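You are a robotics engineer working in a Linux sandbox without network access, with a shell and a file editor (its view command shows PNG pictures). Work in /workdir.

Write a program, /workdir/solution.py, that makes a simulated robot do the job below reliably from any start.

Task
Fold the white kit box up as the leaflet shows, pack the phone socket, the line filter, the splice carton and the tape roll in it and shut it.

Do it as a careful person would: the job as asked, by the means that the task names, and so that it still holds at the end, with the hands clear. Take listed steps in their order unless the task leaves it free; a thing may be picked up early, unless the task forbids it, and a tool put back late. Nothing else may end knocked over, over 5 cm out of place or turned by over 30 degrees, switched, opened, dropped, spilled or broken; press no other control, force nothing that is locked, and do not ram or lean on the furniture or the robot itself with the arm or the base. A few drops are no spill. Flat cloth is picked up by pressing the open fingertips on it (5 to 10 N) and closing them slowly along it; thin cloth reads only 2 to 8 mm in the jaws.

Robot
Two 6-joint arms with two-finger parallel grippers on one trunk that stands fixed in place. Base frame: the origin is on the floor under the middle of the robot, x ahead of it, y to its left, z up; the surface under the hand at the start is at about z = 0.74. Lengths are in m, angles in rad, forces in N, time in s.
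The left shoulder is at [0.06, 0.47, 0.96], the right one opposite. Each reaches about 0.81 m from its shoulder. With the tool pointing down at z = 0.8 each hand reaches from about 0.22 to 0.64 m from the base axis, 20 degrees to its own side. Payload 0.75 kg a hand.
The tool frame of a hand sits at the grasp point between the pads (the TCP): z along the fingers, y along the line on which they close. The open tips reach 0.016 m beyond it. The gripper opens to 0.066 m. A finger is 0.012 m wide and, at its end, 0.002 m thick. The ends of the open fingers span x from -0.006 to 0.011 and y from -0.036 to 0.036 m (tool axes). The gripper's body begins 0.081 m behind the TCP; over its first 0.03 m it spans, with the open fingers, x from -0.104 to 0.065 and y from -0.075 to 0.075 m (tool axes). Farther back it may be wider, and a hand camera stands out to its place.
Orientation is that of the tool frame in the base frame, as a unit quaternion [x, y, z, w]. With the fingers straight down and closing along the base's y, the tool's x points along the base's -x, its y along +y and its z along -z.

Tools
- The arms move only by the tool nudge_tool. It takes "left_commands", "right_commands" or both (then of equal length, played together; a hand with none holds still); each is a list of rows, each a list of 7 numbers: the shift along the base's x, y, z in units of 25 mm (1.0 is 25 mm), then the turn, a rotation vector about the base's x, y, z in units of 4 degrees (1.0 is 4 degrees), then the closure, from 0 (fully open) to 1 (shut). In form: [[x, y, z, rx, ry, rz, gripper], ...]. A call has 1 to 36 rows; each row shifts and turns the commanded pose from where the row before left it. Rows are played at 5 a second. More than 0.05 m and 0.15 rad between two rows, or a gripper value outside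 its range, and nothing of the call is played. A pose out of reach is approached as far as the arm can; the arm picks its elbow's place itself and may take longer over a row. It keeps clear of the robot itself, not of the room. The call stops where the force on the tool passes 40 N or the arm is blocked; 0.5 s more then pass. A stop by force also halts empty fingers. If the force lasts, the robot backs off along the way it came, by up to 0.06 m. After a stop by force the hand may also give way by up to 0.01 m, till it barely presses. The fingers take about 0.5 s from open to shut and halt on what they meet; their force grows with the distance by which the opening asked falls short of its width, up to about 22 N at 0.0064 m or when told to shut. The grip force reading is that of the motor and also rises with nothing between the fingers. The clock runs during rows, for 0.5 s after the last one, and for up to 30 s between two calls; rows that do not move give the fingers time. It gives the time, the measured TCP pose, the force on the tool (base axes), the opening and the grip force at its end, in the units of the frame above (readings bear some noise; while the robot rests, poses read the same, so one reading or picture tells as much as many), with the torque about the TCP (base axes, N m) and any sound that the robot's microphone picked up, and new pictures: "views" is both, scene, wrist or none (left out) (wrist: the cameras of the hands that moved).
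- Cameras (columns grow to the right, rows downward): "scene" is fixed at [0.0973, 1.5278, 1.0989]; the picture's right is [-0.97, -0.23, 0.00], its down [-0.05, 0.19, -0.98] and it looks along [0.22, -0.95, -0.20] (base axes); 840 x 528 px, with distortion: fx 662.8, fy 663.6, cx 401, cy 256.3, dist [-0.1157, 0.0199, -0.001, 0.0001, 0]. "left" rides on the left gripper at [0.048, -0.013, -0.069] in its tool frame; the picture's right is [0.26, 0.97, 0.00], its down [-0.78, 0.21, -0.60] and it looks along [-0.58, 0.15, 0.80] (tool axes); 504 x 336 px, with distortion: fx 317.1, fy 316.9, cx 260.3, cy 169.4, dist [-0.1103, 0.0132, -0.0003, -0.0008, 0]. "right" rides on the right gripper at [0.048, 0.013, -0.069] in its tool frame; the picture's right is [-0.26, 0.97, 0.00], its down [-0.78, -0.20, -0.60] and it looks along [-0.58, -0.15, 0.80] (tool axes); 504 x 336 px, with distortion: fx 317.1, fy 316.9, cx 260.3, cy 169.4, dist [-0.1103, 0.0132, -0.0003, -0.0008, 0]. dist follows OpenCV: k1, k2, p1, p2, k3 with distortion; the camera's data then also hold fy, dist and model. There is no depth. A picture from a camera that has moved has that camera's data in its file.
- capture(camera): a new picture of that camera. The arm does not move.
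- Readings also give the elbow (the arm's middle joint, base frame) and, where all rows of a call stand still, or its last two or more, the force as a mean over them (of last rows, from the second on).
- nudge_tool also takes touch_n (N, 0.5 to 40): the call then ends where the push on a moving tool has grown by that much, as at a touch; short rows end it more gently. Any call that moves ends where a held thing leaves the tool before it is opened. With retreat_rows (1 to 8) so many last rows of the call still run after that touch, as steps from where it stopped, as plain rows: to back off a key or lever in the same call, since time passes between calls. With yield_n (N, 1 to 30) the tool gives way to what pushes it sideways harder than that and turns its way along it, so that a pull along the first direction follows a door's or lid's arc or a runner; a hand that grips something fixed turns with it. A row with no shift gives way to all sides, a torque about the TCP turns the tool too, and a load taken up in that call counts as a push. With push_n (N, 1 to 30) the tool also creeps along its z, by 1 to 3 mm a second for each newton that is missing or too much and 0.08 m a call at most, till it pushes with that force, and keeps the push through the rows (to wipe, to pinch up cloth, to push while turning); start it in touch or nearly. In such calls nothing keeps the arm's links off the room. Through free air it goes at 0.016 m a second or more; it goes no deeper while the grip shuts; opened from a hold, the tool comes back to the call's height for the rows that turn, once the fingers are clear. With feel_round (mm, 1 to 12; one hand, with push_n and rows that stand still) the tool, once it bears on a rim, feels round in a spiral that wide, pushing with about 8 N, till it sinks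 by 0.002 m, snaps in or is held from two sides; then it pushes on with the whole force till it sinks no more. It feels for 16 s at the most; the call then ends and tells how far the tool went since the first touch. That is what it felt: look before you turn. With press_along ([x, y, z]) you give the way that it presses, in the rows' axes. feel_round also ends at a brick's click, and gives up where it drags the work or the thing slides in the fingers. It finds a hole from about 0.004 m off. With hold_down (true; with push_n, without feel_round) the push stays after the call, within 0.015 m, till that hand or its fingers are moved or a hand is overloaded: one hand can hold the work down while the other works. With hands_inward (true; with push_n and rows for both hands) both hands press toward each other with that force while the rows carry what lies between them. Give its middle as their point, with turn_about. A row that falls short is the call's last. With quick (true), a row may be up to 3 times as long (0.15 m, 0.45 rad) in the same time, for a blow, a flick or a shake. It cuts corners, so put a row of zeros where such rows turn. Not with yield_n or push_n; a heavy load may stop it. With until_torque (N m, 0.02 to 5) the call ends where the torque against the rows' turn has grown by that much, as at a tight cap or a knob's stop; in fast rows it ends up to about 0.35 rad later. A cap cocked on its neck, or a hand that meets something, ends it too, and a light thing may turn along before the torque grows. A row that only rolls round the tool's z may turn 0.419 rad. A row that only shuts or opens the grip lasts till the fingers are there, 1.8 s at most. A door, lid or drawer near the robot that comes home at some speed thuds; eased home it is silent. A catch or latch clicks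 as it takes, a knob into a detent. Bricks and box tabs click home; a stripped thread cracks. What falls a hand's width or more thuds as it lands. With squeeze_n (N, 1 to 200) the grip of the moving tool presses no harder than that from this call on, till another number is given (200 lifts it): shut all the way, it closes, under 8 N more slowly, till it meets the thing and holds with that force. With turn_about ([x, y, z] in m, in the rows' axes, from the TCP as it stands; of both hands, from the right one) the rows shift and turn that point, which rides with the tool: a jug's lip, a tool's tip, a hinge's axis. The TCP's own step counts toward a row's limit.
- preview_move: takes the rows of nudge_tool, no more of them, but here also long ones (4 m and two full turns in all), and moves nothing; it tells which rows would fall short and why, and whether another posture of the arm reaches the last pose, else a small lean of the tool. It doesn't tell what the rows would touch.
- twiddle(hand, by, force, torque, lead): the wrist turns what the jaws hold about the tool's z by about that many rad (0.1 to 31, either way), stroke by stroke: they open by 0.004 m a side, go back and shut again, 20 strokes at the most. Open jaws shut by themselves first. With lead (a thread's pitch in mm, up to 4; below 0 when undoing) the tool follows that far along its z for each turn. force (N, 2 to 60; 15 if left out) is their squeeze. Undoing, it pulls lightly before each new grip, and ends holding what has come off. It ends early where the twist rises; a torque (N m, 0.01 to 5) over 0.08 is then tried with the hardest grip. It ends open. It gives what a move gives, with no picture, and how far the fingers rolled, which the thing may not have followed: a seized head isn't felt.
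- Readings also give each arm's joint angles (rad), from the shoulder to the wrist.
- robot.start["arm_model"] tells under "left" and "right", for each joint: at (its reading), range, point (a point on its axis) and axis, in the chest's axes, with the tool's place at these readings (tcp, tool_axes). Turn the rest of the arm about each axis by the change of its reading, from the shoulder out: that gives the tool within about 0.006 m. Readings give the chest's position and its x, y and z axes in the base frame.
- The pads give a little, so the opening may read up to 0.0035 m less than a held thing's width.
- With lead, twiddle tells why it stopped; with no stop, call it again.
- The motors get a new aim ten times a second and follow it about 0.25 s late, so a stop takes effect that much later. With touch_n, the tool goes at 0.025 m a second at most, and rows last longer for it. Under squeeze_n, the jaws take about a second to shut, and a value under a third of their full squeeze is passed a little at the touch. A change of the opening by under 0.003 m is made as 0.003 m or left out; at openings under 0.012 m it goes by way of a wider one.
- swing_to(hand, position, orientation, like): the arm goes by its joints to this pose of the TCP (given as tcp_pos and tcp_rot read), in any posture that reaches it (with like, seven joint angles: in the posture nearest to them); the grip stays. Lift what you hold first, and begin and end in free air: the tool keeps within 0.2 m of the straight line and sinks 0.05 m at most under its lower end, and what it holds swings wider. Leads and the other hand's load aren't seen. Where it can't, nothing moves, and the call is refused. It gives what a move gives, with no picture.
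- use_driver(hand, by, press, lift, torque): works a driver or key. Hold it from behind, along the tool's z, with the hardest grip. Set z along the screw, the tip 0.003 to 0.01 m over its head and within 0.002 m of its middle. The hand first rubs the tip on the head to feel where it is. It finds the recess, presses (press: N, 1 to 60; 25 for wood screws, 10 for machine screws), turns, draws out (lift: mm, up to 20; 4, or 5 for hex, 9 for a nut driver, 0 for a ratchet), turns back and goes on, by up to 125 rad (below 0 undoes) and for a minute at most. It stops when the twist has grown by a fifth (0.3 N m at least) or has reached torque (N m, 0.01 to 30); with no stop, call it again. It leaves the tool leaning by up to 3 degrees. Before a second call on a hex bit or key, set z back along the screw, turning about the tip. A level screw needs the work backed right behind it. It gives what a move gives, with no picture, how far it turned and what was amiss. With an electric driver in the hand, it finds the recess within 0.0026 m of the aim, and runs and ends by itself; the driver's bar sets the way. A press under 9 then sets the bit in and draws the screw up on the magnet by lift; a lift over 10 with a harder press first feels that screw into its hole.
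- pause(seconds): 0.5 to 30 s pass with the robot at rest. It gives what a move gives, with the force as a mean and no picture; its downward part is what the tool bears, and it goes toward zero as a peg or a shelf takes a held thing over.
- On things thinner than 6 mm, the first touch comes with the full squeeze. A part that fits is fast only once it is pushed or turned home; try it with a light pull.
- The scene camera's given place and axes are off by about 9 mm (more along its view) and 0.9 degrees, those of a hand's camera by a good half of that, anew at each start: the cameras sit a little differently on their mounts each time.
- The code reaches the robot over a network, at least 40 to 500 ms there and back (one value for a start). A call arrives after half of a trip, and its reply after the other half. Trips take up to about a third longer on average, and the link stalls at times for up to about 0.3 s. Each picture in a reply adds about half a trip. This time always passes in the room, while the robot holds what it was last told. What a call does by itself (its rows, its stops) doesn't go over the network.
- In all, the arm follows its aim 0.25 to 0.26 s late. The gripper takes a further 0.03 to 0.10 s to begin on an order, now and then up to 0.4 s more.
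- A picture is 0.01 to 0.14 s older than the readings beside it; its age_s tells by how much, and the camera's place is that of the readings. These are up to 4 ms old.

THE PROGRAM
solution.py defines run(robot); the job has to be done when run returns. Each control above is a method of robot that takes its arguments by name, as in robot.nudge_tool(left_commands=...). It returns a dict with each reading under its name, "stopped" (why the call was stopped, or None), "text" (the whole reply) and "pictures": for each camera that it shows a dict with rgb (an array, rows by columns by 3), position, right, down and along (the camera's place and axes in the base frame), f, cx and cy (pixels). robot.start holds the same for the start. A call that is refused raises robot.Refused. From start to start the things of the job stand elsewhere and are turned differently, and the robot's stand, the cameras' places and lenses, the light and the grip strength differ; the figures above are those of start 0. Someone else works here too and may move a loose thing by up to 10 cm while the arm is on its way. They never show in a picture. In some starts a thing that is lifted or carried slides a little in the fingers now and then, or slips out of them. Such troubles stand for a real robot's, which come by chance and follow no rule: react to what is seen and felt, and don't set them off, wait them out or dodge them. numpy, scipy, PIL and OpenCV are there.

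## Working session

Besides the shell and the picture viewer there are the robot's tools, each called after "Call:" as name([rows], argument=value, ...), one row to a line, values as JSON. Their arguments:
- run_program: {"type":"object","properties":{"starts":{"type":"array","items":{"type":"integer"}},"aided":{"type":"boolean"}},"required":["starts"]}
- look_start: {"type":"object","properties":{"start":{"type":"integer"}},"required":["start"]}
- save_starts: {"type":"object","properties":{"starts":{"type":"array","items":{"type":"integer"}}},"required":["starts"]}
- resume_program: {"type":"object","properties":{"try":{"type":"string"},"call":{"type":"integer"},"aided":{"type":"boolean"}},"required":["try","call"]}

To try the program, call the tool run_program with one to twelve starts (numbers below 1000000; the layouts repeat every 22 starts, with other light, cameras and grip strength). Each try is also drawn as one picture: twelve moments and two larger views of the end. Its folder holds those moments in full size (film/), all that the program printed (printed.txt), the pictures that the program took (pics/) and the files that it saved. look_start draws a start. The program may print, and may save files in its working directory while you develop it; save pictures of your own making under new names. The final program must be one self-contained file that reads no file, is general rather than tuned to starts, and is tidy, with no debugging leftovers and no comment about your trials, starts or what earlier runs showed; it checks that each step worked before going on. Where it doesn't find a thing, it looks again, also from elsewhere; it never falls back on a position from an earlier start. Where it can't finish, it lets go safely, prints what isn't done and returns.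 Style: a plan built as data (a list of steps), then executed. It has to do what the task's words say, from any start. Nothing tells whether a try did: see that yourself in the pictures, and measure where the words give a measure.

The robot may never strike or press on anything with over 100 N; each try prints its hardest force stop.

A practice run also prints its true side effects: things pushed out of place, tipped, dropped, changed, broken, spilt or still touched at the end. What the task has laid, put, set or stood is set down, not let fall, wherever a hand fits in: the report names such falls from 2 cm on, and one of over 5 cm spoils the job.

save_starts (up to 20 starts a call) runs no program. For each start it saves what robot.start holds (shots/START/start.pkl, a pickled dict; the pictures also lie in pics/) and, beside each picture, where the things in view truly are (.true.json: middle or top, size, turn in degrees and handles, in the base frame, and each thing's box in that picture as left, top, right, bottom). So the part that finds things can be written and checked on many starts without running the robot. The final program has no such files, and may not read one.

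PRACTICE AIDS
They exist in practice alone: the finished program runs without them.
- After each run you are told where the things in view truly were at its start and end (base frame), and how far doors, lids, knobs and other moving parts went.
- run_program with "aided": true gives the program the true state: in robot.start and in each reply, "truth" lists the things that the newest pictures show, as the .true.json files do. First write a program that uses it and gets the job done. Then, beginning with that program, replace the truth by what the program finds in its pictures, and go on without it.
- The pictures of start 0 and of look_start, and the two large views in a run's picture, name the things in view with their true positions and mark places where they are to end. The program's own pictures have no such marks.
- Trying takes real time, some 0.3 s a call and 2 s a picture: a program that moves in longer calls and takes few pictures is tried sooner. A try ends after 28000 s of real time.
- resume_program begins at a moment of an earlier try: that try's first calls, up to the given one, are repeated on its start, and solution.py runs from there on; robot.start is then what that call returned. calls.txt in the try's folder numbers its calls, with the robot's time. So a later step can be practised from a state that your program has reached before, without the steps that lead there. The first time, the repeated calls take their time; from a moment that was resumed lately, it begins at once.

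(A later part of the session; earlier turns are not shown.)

```bash
cd /workdir && cat src/b_vision.py
```

```text
# ---------------------------------------------------------------- the box

# Box axes: origin in the middle of the floor's inner face, x to the right side, y to the lid.
CARD, CARD_TOP = 1.6, 741.6
Panel = namedtuple("Panel", "parent hinge outward outline")


def both_halves(half):
    half = np.array(half, float)
    return np.r_[half, half[::-1] * [-1, 1]]


def box_panels():
    panels = {
        "floor": Panel(None, None, None, both_halves([(91, -94.5), (91, 94.6)])),
        "front wall": Panel("floor", -94.5, -EY, both_halves([(91, -146.6), (91, -94.5)])),
        "wall top": Panel("front wall", -146.6, -EY, both_halves([(88.5, -151.4), (91, -146.6)])),
        "inner wall": Panel("wall top", -151.4, -EY, both_halves(
            [(32.7, -202.1), (35, -204.1), (66.5, -204.1), (68.2, -202.1), (85.5, -202.1), (88.5, -151.4)])),
        "back wall": Panel("floor", 94.6, EY, both_halves([(91, 94.6), (91, 146.7)])),
        "lid": Panel("back wall", 146.7, EY, both_halves([(87.5, 146.7), (87.5, 328.7)])),
        "lid flap": Panel("lid", 328.7, EY, both_halves([(83.5, 328.7), (71.7, 373.4)])),
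    }
    for side, s in (("right", 1), ("left", -1)):
        mirrored = lambda points: (np.array(points, float) * [s, 1])[::s]
        panels[f"{side} side"] = Panel("floor", 91 * s, EX * s, mirrored([(91, -92.1), (142.9, -92.1), (142.9, 92.1), (91, 92.1)]))
        panels[f"{side} front ear"] = Panel(f"{side} side", -92.1, -EY, mirrored(
            [(92.8, -92.1), (92.8, -152.5), (131.2, -152.5), (141.4, -132.6), (141.4, -92.1)]))
        panels[f"{side} back ear"] = Panel(f"{side} side", 92.1, EY, mirrored(
            [(92.8, 92.1), (141.5, 92.1), (141.5, 128.4), (131.5, 148.4), (92.8, 148.4)]))
        panels[f"{side} lid wing"] = Panel("lid", 87.5 * s, EX * s, mirrored(
            [(87.5, 150.6), (100.3, 154.4), (113.2, 166.8), (123.2, 182.2), (132.6, 200.5), (132.6, 306.2), (87.5, 324.2)]))
    return panels


PANELS = box_panels()


def rim_samples(outline, spacing=4):
    """Points along a panel's edges, with the direction that leads off the panel."""
    points, outward = [], []
    for a, b in zip(outline, np.roll(outline, -1, 0)):
        length = norm(b - a)
        if length > 7:
            along, n = (b - a) / length, max(1, int((length - 4) / spacing))
            points += [[*(a + along * (2 + (k + .5) * (length - 4) / n)), 0] for k in range(n)]
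            outward += [[along[1], -along[0], 0]] * n
    return np.reshape(points, (-1, 3)), np.reshape(outward, (-1, 3))


def is_cut(name, points):
    """Which of a panel's rim points lie on a cut edge rather than on a crease."""
    creases = [panel for other, panel in PANELS.items() if panel.parent and name in (other, panel.parent)]
    return np.all([np.abs(points @ np.abs(panel.outward) - panel.hinge) > .1 for panel in creases], 0)


def family(name):
    """A panel and all that hang on it."""
    return [name] + [member for child, panel in PANELS.items() if panel.parent == name for member in family(child)]


def half_planes(outline):
    hull = cv2.convexHull(np.float32(outline))[:, 0].astype(float)
    normals = np.array([unit([dy, -dx]) for dx, dy in np.roll(hull, -1, 0) - hull])
    return normals.T, (normals * hull).sum(1)


def face_samples(outline, spacing=3):
    """Points all over a convex outline."""
    (normals, limits), low, high = half_planes(outline), outline.min(0), outline.max(0)
    xs, ys = (np.linspace(a, b, int((b - a) / spacing) + 2) for a, b in zip(low, high))
    points = np.array([(x, y, 0) for x in xs for y in ys])
    return points[(points[:, :2] @ normals - limits < .5).all(1)]


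FACES = {name: face_samples(panel.outline) for name, panel in PANELS.items()}
RIMS = {name: rim_samples(panel.outline) for name, panel in PANELS.items()}
RIM_PANEL = np.concatenate([[name] * len(points) for name, (points, _) in RIMS.items()])
RIM_CUT = np.concatenate([is_cut(name, points) for name, (points, _) in RIMS.items()])
HULLS = {name: half_planes(panel.outline) for name, panel in PANELS.items()}


class Box:
    """Where the box lies and how far each panel is folded."""

    def __init__(self, x, y, yaw, angles=None):
        self.x, self.y, self.yaw = x, y, yaw
        self.angles = dict(angles or dict.fromkeys(PANELS, 0.))

    def but(self, dx=0, dy=0, dyaw=0, angles=()):
        return Box(self.x + dx, self.y + dy, self.yaw + dyaw, {**self.angles, **dict(angles)})

    @property
    def frame(self):
        return pose([self.x, self.y, CARD_TOP], about_z(np.radians(self.yaw)))

    def placements(self):
        """For each panel, the pose that takes points of the flat blank to the base frame."""
        placed = {"floor": self.frame}
        for name, panel in list(PANELS.items())[1:]:
            placed[name] = placed[panel.parent]
            if self.angles[name]:
                pivot = np.abs(panel.outward) * panel.hinge - EZ * CARD / 2
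                R = turn(np.cross(panel.outward, EZ), self.angles[name])
                placed[name] = placed[name] @ pose(pivot - R @ pivot, R)
        return placed

    def points(self):
        return np.concatenate([carry(T, FACES[name]) for name, T in self.placements().items()])

    def toward(self, other, share):
        """The box this share of the way to another place, turning about the middle of the blank."""
        start, end = (carry(box.frame, EY * 85) for box in (self, other))
        yaw = self.yaw + (other.yaw - self.yaw) * share
        return Box(*(start + (end - start) * share - turn(EZ, yaw) @ EY * 85)[:2], yaw, self.angles)

    def rim(self, eye, facing=None):
        """The edges of the faces that are turned to the eye: points, directions along them and off the panels."""
        points, along, outward, placed = [], [], [], self.placements()
        for (p, d), T, U in zip(RIMS.values(), placed.values(), (facing or placed).values()):
            points.append(carry(T, p - EZ * CARD * ((eye - U[:3, 3]) @ U[:3, 2] < 0)))
            along.append(d[:, [1, 0, 2]] * [-1, 1, 0] @ T[:3, :3].T)
            outward.append(d @ T[:3, :3].T)
        return np.concatenate(points), np.concatenate(along), np.concatenate(outward)

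    def covers(self, eye, points, margin=1.2, before=np.inf):
        """Whether card lies on the lines of sight through these points, within this share of their distance."""
        covered = np.zeros(len(points), bool)
        for (normals, limits), T in zip(HULLS.values(), self.placements().values()):
            e, p = (eye - T[:3, 3]) @ T[:3, :3], (points - T[:3, 3]) @ T[:3, :3]
            reach = e[2] / np.where(np.abs(e[2] - p[:, 2]) < 1e-6, 1e-6, e[2] - p[:, 2])
            hit = e[:2] + (p[:, :2] - e[:2]) * reach[:, None]
            covered |= (reach > 0) & (reach < before) & (hit @ normals - limits < margin).all(1)
        return covered


# ---------------------------------------------------------------- pictures

def square(size):
    return np.ones((size, size), np.uint8)


class Picture:
    """A hand camera's picture, the pose from which it was taken, and how card-like each pixel is."""

    def __init__(self, shot, arm):
        self.rgb, self.q = np.asarray(shot["rgb"]), arm.q.copy()
        self.focal, self.centre = np.array([shot["f"], shot.get("fy", shot["f"])]), np.array([shot["cx"], shot["cy"]])
        self.dist = np.array(shot.get("dist", np.zeros(5)), float)
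        axes = Rotation.from_matrix(np.array([shot["right"], shot["down"], shot["along"]]).T).as_matrix()
        self.pose = pose(np.array(shot["position"]) * 1000, axes)
        self.mount = inv(arm.reported) @ self.pose
        self.smooth = cv2.GaussianBlur(self.rgb.astype(np.float32), (0, 0), .7)
        red, _, blue = cv2.split(cv2.GaussianBlur(self.smooth, (0, 0), .8) + 1)
        self.level = np.percentile(red, 85)
        self.black = np.maximum(red, blue) < .36 * self.level
        self.dark = cv2.dilate(cv2.erode(np.uint8(self.black), square(5)), square(13))
        self.tint, self.blue = blue / red, np.ascontiguousarray(self.smooth[..., 2])
        self.thin_lines = np.clip(cv2.morphologyEx(self.blue, cv2.MORPH_BLACKHAT, square(7)) / (.14 * self.level), 0, 1)

    def judge(self, card_tint, bench_tint):
        self.card = np.clip((self.tint - bench_tint) / (card_tint - bench_tint) * 2 - .5, 0, 1).astype(np.float32)
        self.card[self.smooth.max(2) < 60] = 0
        self.paleness, self.bench_tint = np.float32(self.blue - bench_tint * self.smooth[..., 0]), bench_tint

    def project(self, points, T=None):
        T = self.pose if T is None else T
        c = (points - T[:3, 3]) @ T[:3, :3]
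        xy = c[..., :2] / np.maximum(c[..., 2:], 1)
        x, y, k = xy[..., 0], xy[..., 1], self.dist
        r2 = np.minimum(x * x + y * y, 2.5)
        radial = 1 + k[0] * r2 + k[1] * r2 * r2
        bent = np.stack([x * radial + 2 * k[2] * x * y + k[3] * (r2 + 2 * x * x),
                         y * radial + k[2] * (r2 + 2 * y * y) + 2 * k[3] * x * y], -1)
        return bent * self.focal + self.centre

    def shows(self, pixels, border=4):
        size = np.array(self.rgb.shape[1::-1])
        return ((pixels > border) & (pixels < size - 1 - border)).all(-1)


def sample(image, pixels, outside=None):
    flat = np.float32(np.clip(pixels, -1e4, 1e4)).reshape(len(pixels), -1, 2)
    border = dict(borderMode=cv2.BORDER_REPLICATE) if outside is None else dict(borderValue=outside)
    return cv2.remap(image, flat, None, cv2.INTER_LINEAR, **border).reshape(pixels.shape[:-1])


def find_edges(image, pixels, normals, reach, contrast):
    """The strongest fall in brightness along each normal: where it is, and whether there is one."""
    steps = np.arange(-reach - 1.5, reach + 1.6, .5)
    values = sample(image, pixels[:, None] + normals[:, None] * steps[:, None])
    fall = values[:, :-4] - values[:, 4:]
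    i, each = np.clip(fall.argmax(1), 1, fall.shape[1] - 2), np.arange(len(fall))
    a, b, c = fall[each, i - 1], fall[each, i], fall[each, i + 1]
    offset = steps[i + 2] + .5 * np.clip(.5 * (a - c) / (a - 2 * b + c - 1e-6), -1, 1)
    return pixels + normals * offset[:, None], (b > contrast) & (b >= a) & (b >= c)


def image_normals(picture, points, along, outward, T=None):
    pixels = picture.project(points, T)
    d = picture.project(points + along, T) - pixels
    normals = d[:, ::-1] * [1, -1] / (norm(d, axis=1, keepdims=True) + 1e-9)
    return pixels, normals * np.sign(((picture.project(points + outward, T) - pixels) * normals).sum(1))[:, None]


Edges = namedtuple("Edges", "index points pixels normals outline")


def box_edges(picture, box, T=None, cuts=False):
    """The rim points that stand against the background, and with cuts those whose dark cut edge shows on card."""
    eye = (picture.pose if T is None else T)[:3, 3]
    points, along, outward = box.rim(eye)
    sight = points - eye
    aside = np.cross(along, sight)
    aside *= (np.sign((aside * outward).sum(1)) / (norm(aside, axis=1) + 1e-9))[:, None]
    keep = outline = ~box.covers(eye, points + 3 * aside)
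    if cuts:
        keep = outline | RIM_CUT & ((outward * sight).sum(1) < -.6 * norm(sight, axis=1)) & ~box.covers(eye, points, 0, .98)
    pixels, normals = image_normals(picture, points[keep], along[keep], outward[keep], T)
    return Edges(np.flatnonzero(keep), points[keep], pixels, normals, outline[keep])


def in_sight(picture, pixels):
    return picture.shows(pixels) & (sample(picture.hidden, pixels) == 0)


def search_box(picture, box, shift, spin, stride, leave_out=()):
    """Slide and turn the box's outline over the picture; the best place and its score."""
    edges = box_edges(picture, box)
    chosen = np.flatnonzero(~np.isin(RIM_PANEL[edges.index], leave_out))[::3]
    points, normals = edges.points[chosen], edges.normals[chosen]
    pixel_stride = stride * picture.focal[0] / (picture.pose[2, 3] - CARD_TOP) * .8
    blurred = cv2.GaussianBlur(picture.card, (0, 0), pixel_stride / 2)
    grid = np.arange(-shift, shift + 1e-6, stride)
    shifts = np.array([(x, y, 0) for x in grid for y in grid])
    middle = box.frame[:3, 3] + box.frame[:3, 1] * 80
    best = (-np.inf, box)
    for angle in np.linspace(-spin, spin, 2 * int(spin * 2.2 / stride) + 1):
        R = turn(EZ, angle)
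        turned = (points - middle) @ R.T + middle
        tilt = -angle if picture.pose[2, 2] < 0 else angle
        across = normals @ turn(EZ, tilt)[:2, :2].T * pixel_stride
        pixels = picture.project(turned + shifts[:, None])
        score = ((sample(blurred, pixels - across) - sample(blurred, pixels + across)) * in_sight(picture, pixels)).sum(1)
        k = score.argmax()
        if score[k] > best[0]:
            origin = R @ (box.frame[:3, 3] - middle) + middle + shifts[k]
            best = (score[k], Box(*origin[:2], box.yaw + angle, box.angles))
    return best[1], best[0]


def match_edges(picture, image, pixels, normals, reach, contrast):
    found, good = find_edges(image, pixels, normals, reach, contrast)
    return found, good & picture.shows(pixels) & in_sight(picture, found)


def search_angles(picture, box, ranges):
    """The box with these panels at the angles that explain the picture best."""
    lines, step = cv2.dilate(picture.thin_lines, square(3)), 3 * len(ranges)

    def score(candidate):
        e = box_edges(picture, candidate, cuts=True)
        fall = sample(picture.card, e.pixels - 3 * e.normals) - sample(picture.card, e.pixels + 3 * e.normals)
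        surprise = sum(abs(candidate.angles[name] - box.angles[name]) for name in ranges)
        return (np.where(e.outline, fall, sample(lines, e.pixels + e.normals)) - .4) @ in_sight(picture, e.pixels) - .01 * surprise
    grid = product(*[np.arange(low, high + 1, step) for low, high in ranges.values()])
    return max((box.but(angles=zip(ranges, angles)) for angles in grid), key=score)


def fit_box(picture, box, loose):
    """Refine the box's place and angles on its edges. Returns the box, if it fits, and the panels that stay in doubt."""
    guess, eye = box, picture.pose[:3, 3]
    for reach in (7, 3.5, 2):
        edges, facing = box_edges(picture, box, cuts=True), box.placements()
        found, good = match_edges(picture, picture.blue, edges.pixels, edges.normals, reach, .07 * picture.level)
        if good.sum() < 30:
            return None, loose
        index, found, normals = edges.index[good], found[good], edges.normals[good]
        names = [n for n in PANELS if n in loose or guess.angles[n] and np.isin(RIM_PANEL[index], family(n)).sum() > 5]
        weights = 1 / np.r_[20, 20, 7, [15 if n in loose else 1.5 for n in names]]
        varied = lambda x: guess.but(*x[:3], {n: guess.angles[n] + d for n, d in zip(names, x[3:])})
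        errors = lambda x: ((picture.project(varied(x).rim(eye, facing)[0][index]) - found) * normals).sum(1)
        x = np.r_[box.x - guess.x, box.y - guess.y, box.yaw - guess.yaw, [box.angles[n] - guess.angles[n] for n in names]]
        e, J = errors(x), np.array([errors(x + d) - errors(x - d) for d in np.eye(len(x)) / 2]).T
< truncated lines 287-293 >
...x() > 2:
        return None, loose
    return box, {name: loose[name] for name, spread in zip(names, spreads[3:]) if name in loose and spread > 3}


def locate_box(picture, box, loose, slack):
    """Fit the box within this slack of where it was. loose gives the range of angles of the panels that may have moved."""
    unsure = [member for name in loose for member in family(name)]
    if slack > 30:
        box, slack = search_box(picture, box, slack, slack / 3.5, 10, unsure)[0], 15
    box = search_box(picture, box, slack, slack / 4.5, 3, unsure)[0]
    chains = [("front wall", "wall top"), ("back wall", "lid")]
    for group in chains + [(name,) for name in PANELS if name not in sum(chains, ())]:
        ranges = {name: loose[name] for name in group if name in loose}
        box = search_angles(picture, box, ranges) if ranges else box
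    return fit_box(picture, box, loose)


def doubt(picture, T, box, loose):
    """How uncertain the box's place and these panels' angles would be in a picture like this from another pose."""
    edges = box_edges(picture, box, T, cuts=True)
    seen = picture.shows(edges.pixels, 15) & (sample(picture.fingers, edges.pixels) == 0)
    index, facing = edges.index[seen], box.placements()
    variations = [box.but(1), box.but(0, 1), box.but(0, 0, .35)] + [box.but(angles={n: box.angles[n] + 2}) for n in loose]
    J = np.array([((picture.project(b.rim(T[:3, 3], facing)[0][index], T) - edges.pixels[seen]) * edges.normals[seen]).sum(1)
                  for b in variations]).T
    fixed = edges.outline[seen] & ~np.isin(RIM_PANEL[index], [member for name in loose for member in family(name)])
    return sum(np.sqrt(np.diag(inv(K.T @ K + np.eye(K.shape[1]) / 9))).sum() for K in (J, J[fixed, :3]))


# ---------------------------------------------------------------- the things to pack

BENCH = CARD_TOP - CARD
SIZES = {"phone socket": (55, 55, 24), "line filter": (60, 40, 22), "splice carton": (70, 45, 25), "tape roll": (54, 54, 19)}
GRID = np.stack([*np.mgrid[230:770:3, -420:930:3], np.zeros((180, 450))], -1)    # the bench, seen from above


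class Item:
    """One of the things to pack, lying flat."""

    def __init__(self, name, x, y, yaw):
        self.name, self.x, self.y, self.yaw = name, x, y, yaw
        self.length, self.width, self.height = SIZES[name]
        self.round = name == "tape roll"

    @property
    def frame(self):
        return pose([self.x, self.y, BENCH], about_z(np.radians(self.yaw)))

    def rim(self):
        """Points round its foot and the directions that lead off it, in its own axes."""
        if self.round:
            outward = np.array([[cosd(a), sind(a), 0] for a in range(0, 360, 9)])
            return outward * self.width / 2, outward
        return rim_samples(np.array([[1, -1], [1, 1], [-1, 1], [-1, -1]]) * [self.length, self.width] / 2, 5)

    def points(self):
        """Points all over its top."""
        rim = self.rim()[0]
        return carry(self.frame, np.concatenate([rim * scale for scale in np.linspace(.1, 1, 8)]) + EZ * self.height)


def colour_of(picture, name):
    """How much each pixel looks like this thing, from 0 to about 1."""
    red, green, blue = cv2.split(picture.smooth + 1)
    if name == "phone socket":
        return np.float32(blue / picture.level * 3)
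    likeness = {"tape roll": (red / green - 1.65) / .6,
                "splice carton": (.8 - blue / red / picture.bench_tint) / .25 * (green > .62 * red),
                "line filter": (.6 - red / picture.level) / .25}[name]
    return np.float32(np.clip(likeness, 0, 1) * (red > 25 if name != "line filter" else 1))


def likely_places(picture, name, colour, count=4):
    """The bench points over which the picture has a spot of this thing's colour and size; for the socket, its jack."""
    pixels = picture.project(GRID + EZ * (BENCH + SIZES[name][2]))
    seen = np.float32(picture.shows(pixels) & (sample(picture.fingers, pixels) == 0))
    blurred = lambda image, size: cv2.GaussianBlur(sample(image, pixels) * seen, (0, 0), size / 3)
    if name == "phone socket":
        white = picture.card * (picture.blue > .6 * picture.level)
        spots = (1 - blurred(np.float32(picture.blue > .72 * cv2.dilate(picture.blue, square(25))), 4)) * (blurred(white, 13) - .45) * 3 * seen
    else:
        spots = blurred(colour, 17) - blurred(colour, 40)
    peaks = np.argwhere((spots == cv2.dilate(spots, square(13))) & (spots > .04))
    return [GRID[tuple(peak)] for peak in sorted(peaks, key=lambda peak: -spots[tuple(peak)])[:count]]


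def search_item(picture, colour, item, shift, spin, steps):
    """Slide and turn a thing's outline over the picture; the best place and the mean contrast along its outline."""
    grid = np.linspace(-shift, shift, steps)
    shifts = np.array([(x, y, 0) for x in grid for y in grid])[:, None]
    rim, off_rim = item.rim()
    best, across = (-np.inf, item), max(1.8, shift / steps * 2)
    for yaw in [item.yaw] if item.round else item.yaw + np.linspace(-spin, spin, 2 * steps + 1):
        T = Item(item.name, item.x, item.y, yaw).frame
        points, outward = carry(T, rim), off_rim @ T[:3, :3].T
        side_shows = (((picture.pose[:3, 3] - points) * outward).sum(1) > 0) & (item.name != "phone socket")
        points[~side_shows, 2] += item.height
        inner, outer = (picture.project(points + shifts + outward * s) for s in (-across, across))
        seen = picture.shows(outer) & (sample(picture.fingers, outer) == 0)
        score = (np.tanh(1.5 * (sample(colour, inner) - sample(colour, outer))) * seen).mean(1)
        k = score.argmax()
        if score[k] > best[0]:
            best = (score[k], Item(item.name, item.x + shifts[k, 0, 0], item.y + shifts[k, 0, 1], yaw))
    return best[1], best[0]


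def find_item(picture, name):
    """The thing as the picture shows it, or None, and how clearly."""
    colour, found = colour_of(picture, name), [(None, 0)]
    for x, y, _ in likely_places(picture, name, colour):
        item = search_item(picture, colour, Item(name, x, y, 0), *((8, 45, 9) if name == "phone socket" else (33, 90, 17)))[0]
        found.append(search_item(picture, colour, item, 3, 6, 7))
    return max(found, key=lambda pair: pair[1])


def bare_bench(picture):
    """Where on the grid the picture shows nothing but the bench."""
    pixels = picture.project(GRID + EZ * BENCH)
    return in_sight(picture, pixels) & (np.abs(sample(picture.tint, pixels) / picture.bench_tint - 1) < .15)


# ---------------------------------------------------------------- calibration

# Three edges of a finger (tool axes, y from its inner face), each with a point beside it on the finger.
FINGER_EDGES = np.array([[(8.11, 2.16, 15.26), (16.07, 19.76, -25)], [(8.11, 0, 15.26), (-1.64, 0, 15.26)],
                         [(-1.64, 0, 15.26), (-16.43, 4.04, -25)]])
# Spreads of the joint offsets and of the errors of the camera's mount, the arm's base and the tool.
SPREADS = np.r_[.015, .015, .015, .06, .04, .05, [5] * 3, [.007] * 3, [8] * 3, [.012] * 3, .4, .4, .8, [.001] * 3]


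def finger_samples():
    points, along, outward = [], [], []
    for s in (1, -1):
        for (a, b), ts in zip(FINGER_EDGES, (np.linspace(.08, 1, 10), np.linspace(.15, .85, 6), np.linspace(.08, 1, 10))):
            for t in ts:
                p = a + (b - a) * t
                points.append((p + EY * OPEN / 2) * [1, s, 1])
                along.append(unit(b - a) * [1, s, 1])
                outward.append(unit(p - [0, 3, -5]) * [1, s, 1])
    return np.array(points), np.array(along), np.array(outward)


class Camera:
    """A hand's camera. Its pictures of the flat blank and of the fingers calibrate it and its arm."""

    def __init__(self, rig, arm):
        self.rig, self.arm, self.rng = rig, arm, np.random.default_rng(1)
        self.last = Picture(rig.robot.start["pictures"][arm.name], arm)
        self.mount = self.last.mount
        self.forget()

    def forget(self):
        self.views, self.fingers, self.tints, self.hidden = [], None, None, None
        self.adopt(np.zeros(24))

    def pose_at(self, q, values=None):
        offsets, mount, base, tool = (self.values if values is None else values).reshape(4, 6)
        return twist(base) @ self.arm.forward(q + offsets) @ twist(tool) @ twist(mount) @ self.mount

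    def take(self):
        """The picture of the last move, or a new one."""
        name = self.arm.name
        shot = self.rig.reply.get("pictures", {}).pop(name, None) or self.rig.robot.capture(camera=name)["pictures"][name]
        picture = self.last = Picture(shot, self.arm)
        picture.pose = self.pose_at(picture.q)
        picture.fingers = picture.dark if self.hidden is None else self.hidden
        picture.hidden = picture.dark | picture.fingers
        picture.judge(*(self.tints or self.guess_tints(picture)))
        return picture

    @staticmethod
    def guess_tints(picture):
        tints = picture.tint[picture.smooth[..., 0] >= np.percentile(picture.smooth[..., 0], 40)]
        card, bench = np.percentile(tints, [97, 25])
        return (card, bench) if card > 1.25 * bench else (1.6 * bench, bench)

    def aim(self, target, distance, R):
        """The tool pose with these axes from which the camera sees the target in its middle."""
        T = pose(R=R) @ self.mount
        return pose(np.asarray(target) - T[:3, 2] * distance - T[:3, 3], R)

    def add_view(self, picture, box, slack):
        """Fit the camera's pose to the flat blank's outline. Returns whether it fits."""
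        T = box.frame @ inv(search_box(picture, box, slack, slack / 6, max(3, slack / 10))[0].frame) @ picture.pose
        for reach in (16, 12, 8, 5, 3, 2):
            _, points, pixels, normals, _ = box_edges(picture, box, T)
            found, good = match_edges(picture, picture.blue if reach < 8 else picture.paleness, pixels, normals, reach, 14)
            if good.sum() < 60:
                return False
            errors = lambda x: ((picture.project(points[good], T @ twist(x)) - found[good]) * normals[good]).sum(1)
            fit = least_squares(lambda x: np.r_[errors(x), x[:3] / 50, x[3:] * 5], np.zeros(6),
                                loss="cauchy", f_scale=reach / 4, x_scale=[1] * 3 + [.003] * 3)
            T = T @ twist(fit.x)
        expected = in_sight(picture, pixels).sum()
        if (np.abs(fit.fun[:-6]) < .7).sum() < max(50, .65 * expected):
            return False
        weight = np.linalg.cholesky(fit.jac.T @ fit.jac).T
        self.views.append((picture, inv(box.frame) @ T, weight))
        inner, outer = (np.median(sample(picture.tint, pixels[good] + s * normals[good])) for s in (-6, 6))
        self.tints = (inner, outer) if self.tints is None else tuple(.7 * np.array(self.tints) + .3 * np.array([inner, outer]))
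        return True

    def find_fingers(self):
        """Against the brightest background of all views, find the fingers' edges and mask them."""
        picture = self.views[0][0]
        red = np.sort([view[0].smooth[..., 0] for view in self.views], 0)[-2]
        self.hidden = cv2.dilate((red < .55 * np.median(red)).astype(np.uint8), square(9))
        points, along, outward = finger_samples()
        x = np.zeros(6)
        for reach in (30, 15, 6, 3, 2):
            pixels, normals = image_normals(picture, points, along, outward, twist(x) @ self.mount)
            found, good = find_edges(-red, pixels, normals, reach, 25)
            good &= picture.shows(found)

            def errors(x, p=points[good], f=found[good], n=normals[good]):
                return ((picture.project(p, twist(x) @ self.mount) - f) * n).sum(1)
            x = least_squares(lambda x: np.r_[errors(x), x / SPREADS[6:12] / 4], x, loss="soft_l1",
                              f_scale=reach / 4, x_scale=SPREADS[6:12]).x
        self.fingers = errors

    def adjust(self, box, free_box):
        """Find the errors that explain all views, and with free_box the blank's place too."""
        def errors(x):
            frame = box.but(*x[24:] * free_box).frame
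            parts = [x[:24] / SPREADS, x[24:] / 200]
            for picture, seen, weight in self.views:
                D = inv(frame @ seen) @ self.pose_at(picture.q, x[:24])
                parts.append(weight @ np.r_[D[:3, 3], cv2.Rodrigues(D[:3, :3])[0].ravel()] * 1.2)
            if self.fingers:
                parts.append(self.fingers(x[6:12]) * 3)
            return np.concatenate(parts)
        fit = least_squares(errors, np.r_[self.values, 0, 0, 0], x_scale=np.r_[SPREADS, 10, 10, 1], loss="soft_l1", f_scale=3)
        self.adopt(fit.x[:24])
        self.misfits = norm(fit.fun[27:27 + 6 * len(self.views)].reshape(-1, 6), axis=1)
        box = box.but(*fit.x[24:] * free_box)
        if len(self.views) > 5 and self.misfits.max() > max(12, 4 * np.median(self.misfits)):
            del self.views[self.misfits.argmax()]
            return self.adjust(box, free_box)
        return box

    def adopt(self, values):
        self.values = np.array(values)
        offsets, _, base, tool = self.values.reshape(4, 6)
        self.arm.offsets, self.arm.base, self.arm.tool = offsets, twist(base), twist(tool)

    def viewpoints(self, frame, extent, distances, floor, count):
        """Joint angles from which the camera looks down at points within this extent of a frame's origin."""
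        arm, options = self.arm, []
        for _ in range(8000):
            tilt, nod, spin, *offset = self.rng.uniform(-1, 1, 6)
            R = turn(EX, 40 * tilt) @ turn(EY, 35 * nod) @ turn(EZ, 140 * spin) @ DOWN
            if (R @ self.mount[:3, 2])[2] > -.72:
                continue
            T = self.aim(carry(frame, np.multiply(offset, [*extent, 0])), self.rng.uniform(*distances), R)
            x, _, z = T[:3, 3]
            if 270 < x < 490 and 270 < x - 130 * R[0, 2] < 490 and z > floor and arm.room([T]) > .25:
                q = arm.joints_for(T)
                options += [q] * int(abs(q[3]) < 1.3 and abs(q[5]) < 2.6)
            if len(options) == count:
                break
        return options

    def plan_views(self, box, count):
        """Poses over the blank that tell most about the errors, in a short order."""
        options, gains = self.viewpoints(box.frame @ pose(EY * 60), (50, 210), (230, 400), BENCH + 100, 120), []
        for q in options:
            C = inv(self.pose_at(q))
            moved = [C @ self.pose_at(q, self.values + d) for d in np.diag(SPREADS) * .01]
            J = np.array([np.r_[D[:3, 3] / .5, logr(D[:3, :3]) / .0015] for D in moved]).T * 100
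            gains.append(J.T @ J)
        known, chosen = np.eye(24), []
        while len(chosen) < min(count, len(options)):
            k = max(set(range(len(options))) - set(chosen), key=lambda k: np.linalg.slogdet(known + gains[k])[1])
            known = known + gains[k]
            chosen.append(k)
        return sorted((options[k] for k in chosen), key=lambda q: q[5] * np.sign(-self.arm.q[5] + 1e-9))
```

```bash
cd /workdir && sed -n 284,296p src/b_vision.py; cat src/c_setup.py src/d_strokes.py
```

```text
        errors = lambda x: ((picture.project(varied(x).rim(eye, facing)[0][index]) - found) * normals).sum(1)
        x = np.r_[box.x - guess.x, box.y - guess.y, box.yaw - guess.yaw, [box.angles[n] - guess.angles[n] for n in names]]
        e, J = errors(x), np.array([errors(x + d) - errors(x - d) for d in np.eye(len(x)) / 2]).T
        fit = least_squares(lambda d: np.r_[e + J @ d, (x + d) * weights], 0 * x, lambda d: np.r_[J, np.diag(weights)],
                            loss="cauchy", f_scale=reach / 4)
        box = varied(x + fit.x)
    close = np.abs(fit.fun[:len(e)]) < 1
    spreads = np.sqrt(np.diag(inv(J[close].T @ J[close] + np.diag(weights ** 2))))
    picture.share = close.sum() / in_sight(picture, edges.pixels).sum()
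    if picture.share < .55 or (spreads[:3] * [1, 1, 3]).max() > 2:
        return None, loose
    return box, {name: loose[name] for name, spread in zip(names, spreads[3:]) if name in loose and spread > 3}



# ---------------------------------------------------------------- keeping track

# Where to look for the things, in this order (base frame).
LOOKOUTS = [(420, -90), (540, -130), (420, -240), (540, 30), (380, 40), (600, 220), (420, 300), (560, -300), (420, 660), (600, 450)]
CLEARLY = .55    # the score from which a thing counts as seen


def cells(points):
    """The indices of the grid's cells under these points."""
    index = np.round((np.asarray(points)[..., :2] - GRID[0, 0, :2]) / 3).astype(int)
    return tuple(np.clip(index, 0, np.array(GRID.shape[:2]) - 1).T)


def heights_of(points):
    """How high these points stand over the bench in and beside each cell of the grid."""
    heights = np.zeros(GRID.shape[:2], np.float32)
    np.maximum.at(heights, cells(points), points[:, 2] - BENCH)
    return cv2.dilate(heights, square(3))


def distance_from(mask):
    return 3 * cv2.distanceTransform(np.uint8(~mask), cv2.DIST_L2, 5)


class Job:
    """The robot, its cameras, and what is known of the box, the things and the bench."""

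    def __init__(self, robot):
        self.rig = Rig(robot)
        self.left, self.right = self.rig.left, self.rig.right
        self.cameras = {arm: Camera(self.rig, arm) for arm in (self.left, self.right)}
        self.box, self.stirred, self.unsure = None, False, {}
        self.items, self.lost, self.bare = {}, {}, np.zeros(GRID.shape[:2], bool)
        self.attempt = 0

    def other(self, arm):
        return self.right if arm is self.left else self.left

    def calibrated(self):
        return [arm for arm, camera in self.cameras.items() if camera.hidden is not None]

    def heights(self, without=None):
        return heights_of(np.concatenate([self.box.points()] + [item.points() for name, item in self.items.items() if name != without]))

    def park(self, arm):
        T = placed([300, 400 * arm.side, 1000], DOWN)
        if arm.adrift or norm((arm.true_pose(arm.aim) - T)[:3, 3]) > 40:
            self.rig.travel(arm, T, squeeze_n=FULL_SQUEEZE)

    def withdraw(self):
        """Ease off, let go, and take both hands up and away."""
        self.stirred = True
        for arm in (self.right, self.left):
            T = arm.true_pose()
            if arm.adrift:
                arm.width = arm.opening
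            if carry(T, TIP)[2] < BENCH + 170:
                back = T @ pose(-EZ * 70)
                for via in (Via(T, min(arm.opening + 12 * (arm.squeeze > 3), OPEN), EZ * 0, 3), back, pose(EZ * 60) @ back):
                    with suppress(Trouble):
                        self.rig.move(arm, via, may_stop=True, squeeze_n=FULL_SQUEEZE)
        for arm in (self.right, self.left):
            with suppress(Trouble):
                self.park(arm)

    def touch(self, *panels, between=(-4, 104)):
        """Note that the box and these panels are about to move."""
        self.stirred = True
        self.unsure.update(dict.fromkeys(panels, between))

    def assume(self, angles):
        self.box = self.box.but(angles=angles)

    def picture_from(self, arm, T):
        self.park(self.other(arm))
        self.rig.travel(arm, T, OPEN, views="wrist", squeeze_n=FULL_SQUEEZE)
        picture = self.cameras[arm].take()
        self.bare |= bare_bench(picture)
        return picture

    def view(self, arm, point, extent, distance, cost, tried=()):
        """A picture of the surroundings of a point, from the pose that costs least with the way to it."""
        camera, floor = self.cameras[arm], max(self.box.points()[:, 2].max(), BENCH + 60) + 60
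        options = camera.viewpoints(pose(point), (extent, extent), (distance - 40, distance + 40), floor, 50)
        if not options:
            raise Trouble(f"the {arm.name} camera has no view of {np.round(point)}")
        way = lambda q, start: np.abs((q - start) * [1, 1, 1, .7, .7, .6]).max()
        q = min(options, key=lambda q: cost(camera.pose_at(q)) + .25 * way(q, arm.aim) + sum(way(q, other) < .45 for other in tried))
        return self.picture_from(arm, arm.true_pose(q))

    def look(self):
        """Find the box and the panels that were touched since the last look; from farther off if it has gone."""
        camera, tried, found = self.cameras[self.left], [], 0
        for distance, slack in [(290, 20), (290, 20), (330, 40), (420, 130), (290, 20), (330, 40), (420, 130), (290, 20)]:
            if not self.stirred:
                return
            placed_panels = self.box.placements()
            middles = [carry(placed_panels[name], FACES[name].mean(0)) for name in self.unsure if slack < 100]
            point = np.mean(middles * 3 + [self.box.frame[:3, 3]], 0)
            picture = self.view(self.left, point, 70, distance, lambda T: doubt(camera.last, T, self.box, self.unsure), tried)
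            tried.append(picture.q)
            box, unsure = locate_box(picture, self.box, self.unsure, slack)
            if box:
                self.box, found = box, found + 1
                if slack < 100:
                    self.unsure = unsure if found < 3 else {}
                    self.stirred = bool(self.unsure)
        if self.stirred:
            raise Trouble("the box is not to be made out")

    def angle(self, *panels):
        """How far these panels are folded in all, after a new look if one is due."""
        self.look()
        return sum(self.box.angles[name] for name in panels)

    def note_item(self, picture, name):
        item, score = find_item(picture, name)
        if score > CLEARLY:
            self.items[name] = item
            self.lost.pop(name, None)
            self.bare |= distance_from(heights_of(item.points()) > 0) < 10
        return score > CLEARLY

    def survey(self, x, y):
        """Look down at this part of the bench with the nearer camera and note the things there."""
        point = np.array([x, y, BENCH])
        arm = min(self.calibrated(), key=lambda arm: norm(arm.shoulder - point))
        picture = self.view(arm, point, 20, 330, lambda T: 3 * T[2, 2])
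        for name in SIZES:
            self.note_item(picture, name)

    def lose(self, name, point):
        """Note that a thing is no longer known to be anywhere, but may be near this point."""
        self.items.pop(name, None)
        self.lost[name] = point[:2]

    def find(self, name):
        """The thing where it was last seen or put; if that isn't known, look for it all over the bench."""
        near = [self.lost[name] + offset for offset in ([0, 0], [50, -50], [-40, 50])] if name in self.lost else []
        for x, y in near + LOOKOUTS + [(self.box.x, self.box.y)]:
            if name not in self.items:
                with suppress(Trouble):
                    self.survey(x, y)
        if name not in self.items:
            raise Trouble(f"the {name} is not to be seen")
        return self.items[name]


def find_blank(job):
    """Look down from high up, and from other places if need be, till the blank's outline fits."""
    camera = job.cameras[job.left]
    for x, y, distance in [(420, 230, 470), (420, 120, 430), (420, 350, 430), (470, 230, 400)]:
        T = camera.aim([x, y, CARD_TOP], distance, turn(EY, 12) @ turn(EZ, -15) @ DOWN)
        job.rig.travel(job.left, T, OPEN, views="wrist")
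        picture = camera.take()
        guesses = [search_box(picture, Box(x, y - 60, yaw), 204, 20, 12) for yaw in (-40, 0, 40, 80)]
        box = max(guesses, key=lambda guess: guess[1])[0]
        if camera.add_view(picture, box, 24):
            return camera.adjust(box, True)
    raise Trouble("the blank is not to be seen")


def calibrate(job, hand, views):
    """Calibrate an arm and its camera on the blank. The left one finds the blank and so sets the frame for both."""
    rig, arm = job.rig, job.rig.arms[hand]
    camera, sets_frame = job.cameras[arm], arm is job.left
    camera.forget()
    if not sets_frame:
        job.look()
    job.park(job.other(arm))
    box = find_blank(job) if sets_frame else job.box
    for q in camera.plan_views(box, views):
        rig.travel(arm, arm.true_pose(q), OPEN, views="wrist")
        if camera.add_view(camera.take(), box, 60 if len(camera.views) < 4 else 18):
            box = camera.adjust(box, sets_frame)
    if len(camera.views) < views * .6:
        raise Trouble(f"the {hand} camera saw the blank too seldom")
    camera.find_fingers()
    job.box = box = camera.adjust(box, sets_frame)
    job.bare |= heights_of(box.points()) > 0
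    job.touch()
    job.look()
    return norm((job.box.frame - box.frame)[:3, 3]) < 5


# ---------------------------------------------------------------- creasing

# Where on its crease each panel is worked (box axes), and how far the panel reaches from there.
CREASES = {"left side": ((-91, 10), 51.9), "right side": ((91, 10), 51.9), "inner wall": ((0, -149), 53.1),
           "left lid wing": ((-87.5, 255), 45.1), "right lid wing": ((87.5, 255), 45.1), "lid flap": ((0, 328.7), 44.7)}
KEPT, ELASTIC = .587, 12.4    # a fold springs back to KEPT * (its largest angle - ELASTIC)
# The places in front of the robot where the arms reach all that they have to.
CREASING_PLACE, FOLDING_PLACE = Box(385, 165, 0), Box(385, 135, 0)

# Ways to hold on to a panel's edge: squeeze, the anchor's press and inward draw, and whether to halt half way.
Manner = namedtuple("Manner", "squeeze press draw halts")
MANNERS = [Manner(6, 20, 2, True), Manner(5, 21, 0, False)]


def rest_after(angle):
    return max(0, KEPT * (angle - ELASTIC))


class Crease:
    """Strokes of one hand that fold a panel up from the bench.

    The inner fingertip, the anchor, holds the card down beside the crease. The outer finger takes
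    the panel's edge, and the hand rolls about the anchor.
    """

    def __init__(self, job, arm, name, rest):
        self.rig, self.arm, self.rest = job.rig, arm, rest
        point, self.length = CREASES[name]
        self.inset = np.interp(rest, [30, 60], [24, 44])
        self.outward = job.box.frame[:3, :3] @ PANELS[name].outward

        def merit(way):
            self.sense, self.pitch, self.top, shift = way
            self.hinge = carry(job.box.frame, np.r_[point, 0] + EY * shift)
            poses = [self.pose(0, 60, 75)] + [self.pose(roll, 50) for roll in np.linspace(0, self.top, 7)]
            room = arm.room(poses)
            spin = abs(arm.joints_for(poses[0])[5] - arm.q[5]) if room > 0 else 0
            return min(room, .28) + 4 * min(room, .08) - .003 * (abs(self.pitch) + spin) - .005 * (self.pitch > 0) - .0004 * shift + .024 * self.top
        tops, shifts = (36,) if name == "inner wall" else (45, 39), (0, 30, 60) if name == "left side" else (0,)
        merit(max(product((1, -1), (0, -12, 12, -20, 20, -28), tops, shifts), key=merit))
        self.press = np.interp(norm((self.hinge - arm.shoulder)[:2]), [250, 450], [11, 14])

    def anchor_point(self, width):
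        return TIP - [TIP_WIDTH / 2 * np.sign(self.pitch), self.sense * (width / 2 + TIP_THICKNESS), 0]

    def pose(self, roll, width, up=0):
        c, s = cosd(roll), sind(roll)
        R = tool_axes(self.outward * s - EZ * c, self.sense * (self.outward * c + EZ * s)) @ turn(EY, self.pitch)
        anchor = self.hinge - self.outward * (self.inset + TIP_THICKNESS) + EZ * (up + .5)
        return pose(anchor - R @ self.anchor_point(width), R)

    def measured_inset(self):
        return (self.hinge - carry(self.arm.true_pose(), self.anchor_point(self.arm.opening))) @ self.outward - TIP_THICKNESS

    def gap(self, inset, angle, roll):
        """The opening at which the outer finger holds the panel at this angle, by its edge or with the tip."""
        depth = self.length * sind(angle - roll) - inset * sind(roll)
        by_edge = inset * cosd(roll) + self.length * cosd(angle - roll) + CARD / 2 * sind(angle - roll) - RECESS * max(depth, 0)
        return max(by_edge, (inset * sind(angle) + CARD) / sind(angle - roll)) if angle - roll > 80 else by_edge

    def move(self, *vias, **options):
        return self.rig.move(self.arm, *vias, **options)

    def seat(self, inset, roll, width, press):
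        self.inset = inset
        self.rig.travel(self.arm, self.pose(0, OPEN, 75), OPEN, squeeze_n=FULL_SQUEEZE)
        self.move(Via(self.pose(roll, width, 4), width), Via())
        self.rig.settle(self.arm, 1.2)
        self.move(Via(self.pose(roll, width), rows=1), Via(force=-EZ * press, rows=2))

    def lift(self, manner):
        """Take the panel by its edge and roll it up. Returns the angle at which it should rest."""
        rest, L = self.rest, self.length
        flat, reach = rest < 4, L * cosd(rest)
        seated = min(OPEN - reach - 3.2, 22)
        width, plant = seated + reach + 3, np.interp(rest, [0, 4, 10], [-1.4, -1, .3])
        force = lambda roll: -EZ * np.interp(roll, [15, 40], [manner.press, self.press]) - self.outward * manner.draw
        self.seat(seated, plant, width, manner.press)
        self.move(Via(self.pose(plant, width - 3), width - 10, force(0), 2), Via(rows=4), squeeze_n=5)
        inset = np.clip(self.arm.opening - reach, 1, seated + 4)
        self.inset = np.clip(self.measured_inset(), seated - 3, seated + 1)
        angle_at = lambda roll: roll + np.degrees(np.arcsin(np.clip(sind(rest) + inset * sind(roll) / L, 0, 1)))
        rolls = np.r_[0, 1, 2.5, 4.5, 7, 10, 13, 16:self.top - 1:3.5, self.top] if flat else np.r_[2, 5:self.top - 1:4, self.top]
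        slack = 0
        width_at = lambda roll: self.gap(inset, angle_at(roll), roll) + slack
        for stage in np.split(rolls, [np.searchsorted(rolls, 23.1)] if flat and manner.halts else []):
            done = self.move(*[Via(self.pose(roll, width_at(roll)), width_at(roll) - 8, force(roll), 1) for roll in stage],
                             squeeze_n=manner.squeeze + (stage[-1] < 25), may_stop=True)
            slack += self.arm.opening - width_at(stage[-1])
            if not done or self.arm.squeeze < 1.5:
                break
        self.release()
        return rest_after(angle_at(self.top))

    def release(self):
        """Ease the anchor, let the panel spring back and rise clear of it."""
        T, width = self.arm.true_pose(), self.arm.opening
        aside = T[:3, 1] * self.sense * (OPEN - width) / 2
        self.move(Via(force=-EZ * 6, rows=1), Via(pose(aside / 2) @ T, width + 1, rows=1), Via(pose(aside) @ T, (width + OPEN) / 2, rows=1),
                  Via(pose(aside + EZ * 3) @ T, OPEN, EZ * 0, 1), pose(aside + EZ * 15 + self.outward * 8) @ T,
                  self.pose(0, OPEN, 70), squeeze_n=FULL_SQUEEZE)

    def fold(self, goal):
        """Push a panel that stands well up past the upright, the further the further in the anchor fits. Returns as lift does."""
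        rest = self.rest
        inset = min(OPEN - self.gap(0, rest, 0) - 7, self.length)
        goal = min(goal, np.interp(inset, [15, 30, 42], [128, 140, 175]))
        assist = np.degrees(np.arcsin(np.clip((sind(44) - sind(rest)) * self.length / inset, sind(2), sind(24))))
        freed = assist + np.degrees(np.arcsin(min(1, sind(rest) + inset * sind(assist) / self.length)))
        roll_at = lambda angle: np.clip(angle - 78, np.interp(angle, [rest, freed, freed + 30], [2, assist, 2]), self.top)
        width_at = lambda angle: self.gap(inset, angle, roll_at(angle))
        angles = [rest]
        for angle in np.arange(rest, goal, .25):
            if width_at(angles[-1]) - width_at(angle) > 2.9 or abs(roll_at(angle) - roll_at(angles[-1])) > 3.9:
                angles.append(angle)
        force = lambda angle: -EZ * np.interp(roll_at(angle), [20, 45], [20, 17]) - self.outward * 2
        at = lambda angle: self.pose(roll_at(angle), width_at(angle))
        self.seat(inset, 2, width_at(rest) + 7, 20)
        rising = [Via(at(a), width_at(a), force(a), 1) for a in angles + [goal]]
        upright = np.searchsorted(angles, 85)
        done = self.move(Via(at(rest), width_at(rest), force(rest), 3), *rising[1:upright], squeeze_n=8, may_stop=True)
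        stuck = not done or self.arm.opening > self.arm.width + 16
        if stuck or not self.move(*rising[upright:], Via(), squeeze_n=FULL_SQUEEZE, may_stop=True):
            self.release()
            return rest
        back = [goal] + [a for a in angles[::-2] if a > 80]
        self.move(*[Via(at(a), width_at(late), -EZ * 10, 1) for late, a in zip(back, back[1:])], Via(rows=1))
        width = min(self.gap(inset, rest_after(goal), 2) + 14, OPEN)
        self.move(Via(self.pose(2, width), width - 4, -EZ * 6, 3), Via(self.pose(2, width, 4), width, EZ * 0, 1), self.pose(0, width, 70))
        return rest_after(goal)


def slide_box(job, goal):
    """Pinch the standing left side and slide the box to its goal."""
    rig, arm, box, grip = job.rig, job.left, job.box, [-94, 0, 18]
    frames = [box.toward(goal, share).frame for share in np.linspace(0, 1, 7)]
    hands = [f(leaning(EX, 0, pitch)) for pitch in (0, 12, -12, 24, -24, 36, -36) for f in (np.array, flipped)]
    hold = placed(grip, arm.easiest(hands, lambda R: [frame @ placed(grip, R) for frame in frames[::3]]))
    rig.travel(arm, pose(EZ * 70) @ box.frame @ hold, 60, squeeze_n=FULL_SQUEEZE)
    job.touch()
    rig.move(arm, box.frame @ hold, Via())
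    rig.move(arm, Via(width=0, rows=4), Via(rows=2))
    job.box = box.toward(goal, 1)
    rig.move(arm, *[pose(EZ * 2) @ frame @ hold for frame in frames], goal.frame @ hold, Via(), step=12, spin=.05)
    rig.settle(arm)
    rig.move(arm, Via(width=56, rows=4), pose(EZ * 70) @ goal.frame @ hold)


def bring_to(job, place, within=(10, 10, 3)):
    job.look()
    if (np.abs([job.box.x - place.x, job.box.y - place.y, job.box.yaw - place.yaw]) < within).all():
        return True
    slide_box(job, place)


def crease(job, name, enough, over, in_place=False):
    """Work a panel with the left hand till it rests at this angle. A fold goes no further than over."""
    panels = ["wall top"] if name == "inner wall" else [name]
    rest = job.angle(*panels)
    if rest >= enough:
        return True
    if in_place or bring_to(job, CREASING_PLACE, (22, 22, 5)):
        stroke = Crease(job, job.left, name, max(rest, 0))
        job.touch(*panels)
        if rest >= 37 and name.endswith("side"):
            job.touch(*family(name)[1:], between=(-40, 8))
        job.assume({panels[0]: stroke.lift(MANNERS[job.attempt % 2]) if rest < 37 else stroke.fold(over)})
```

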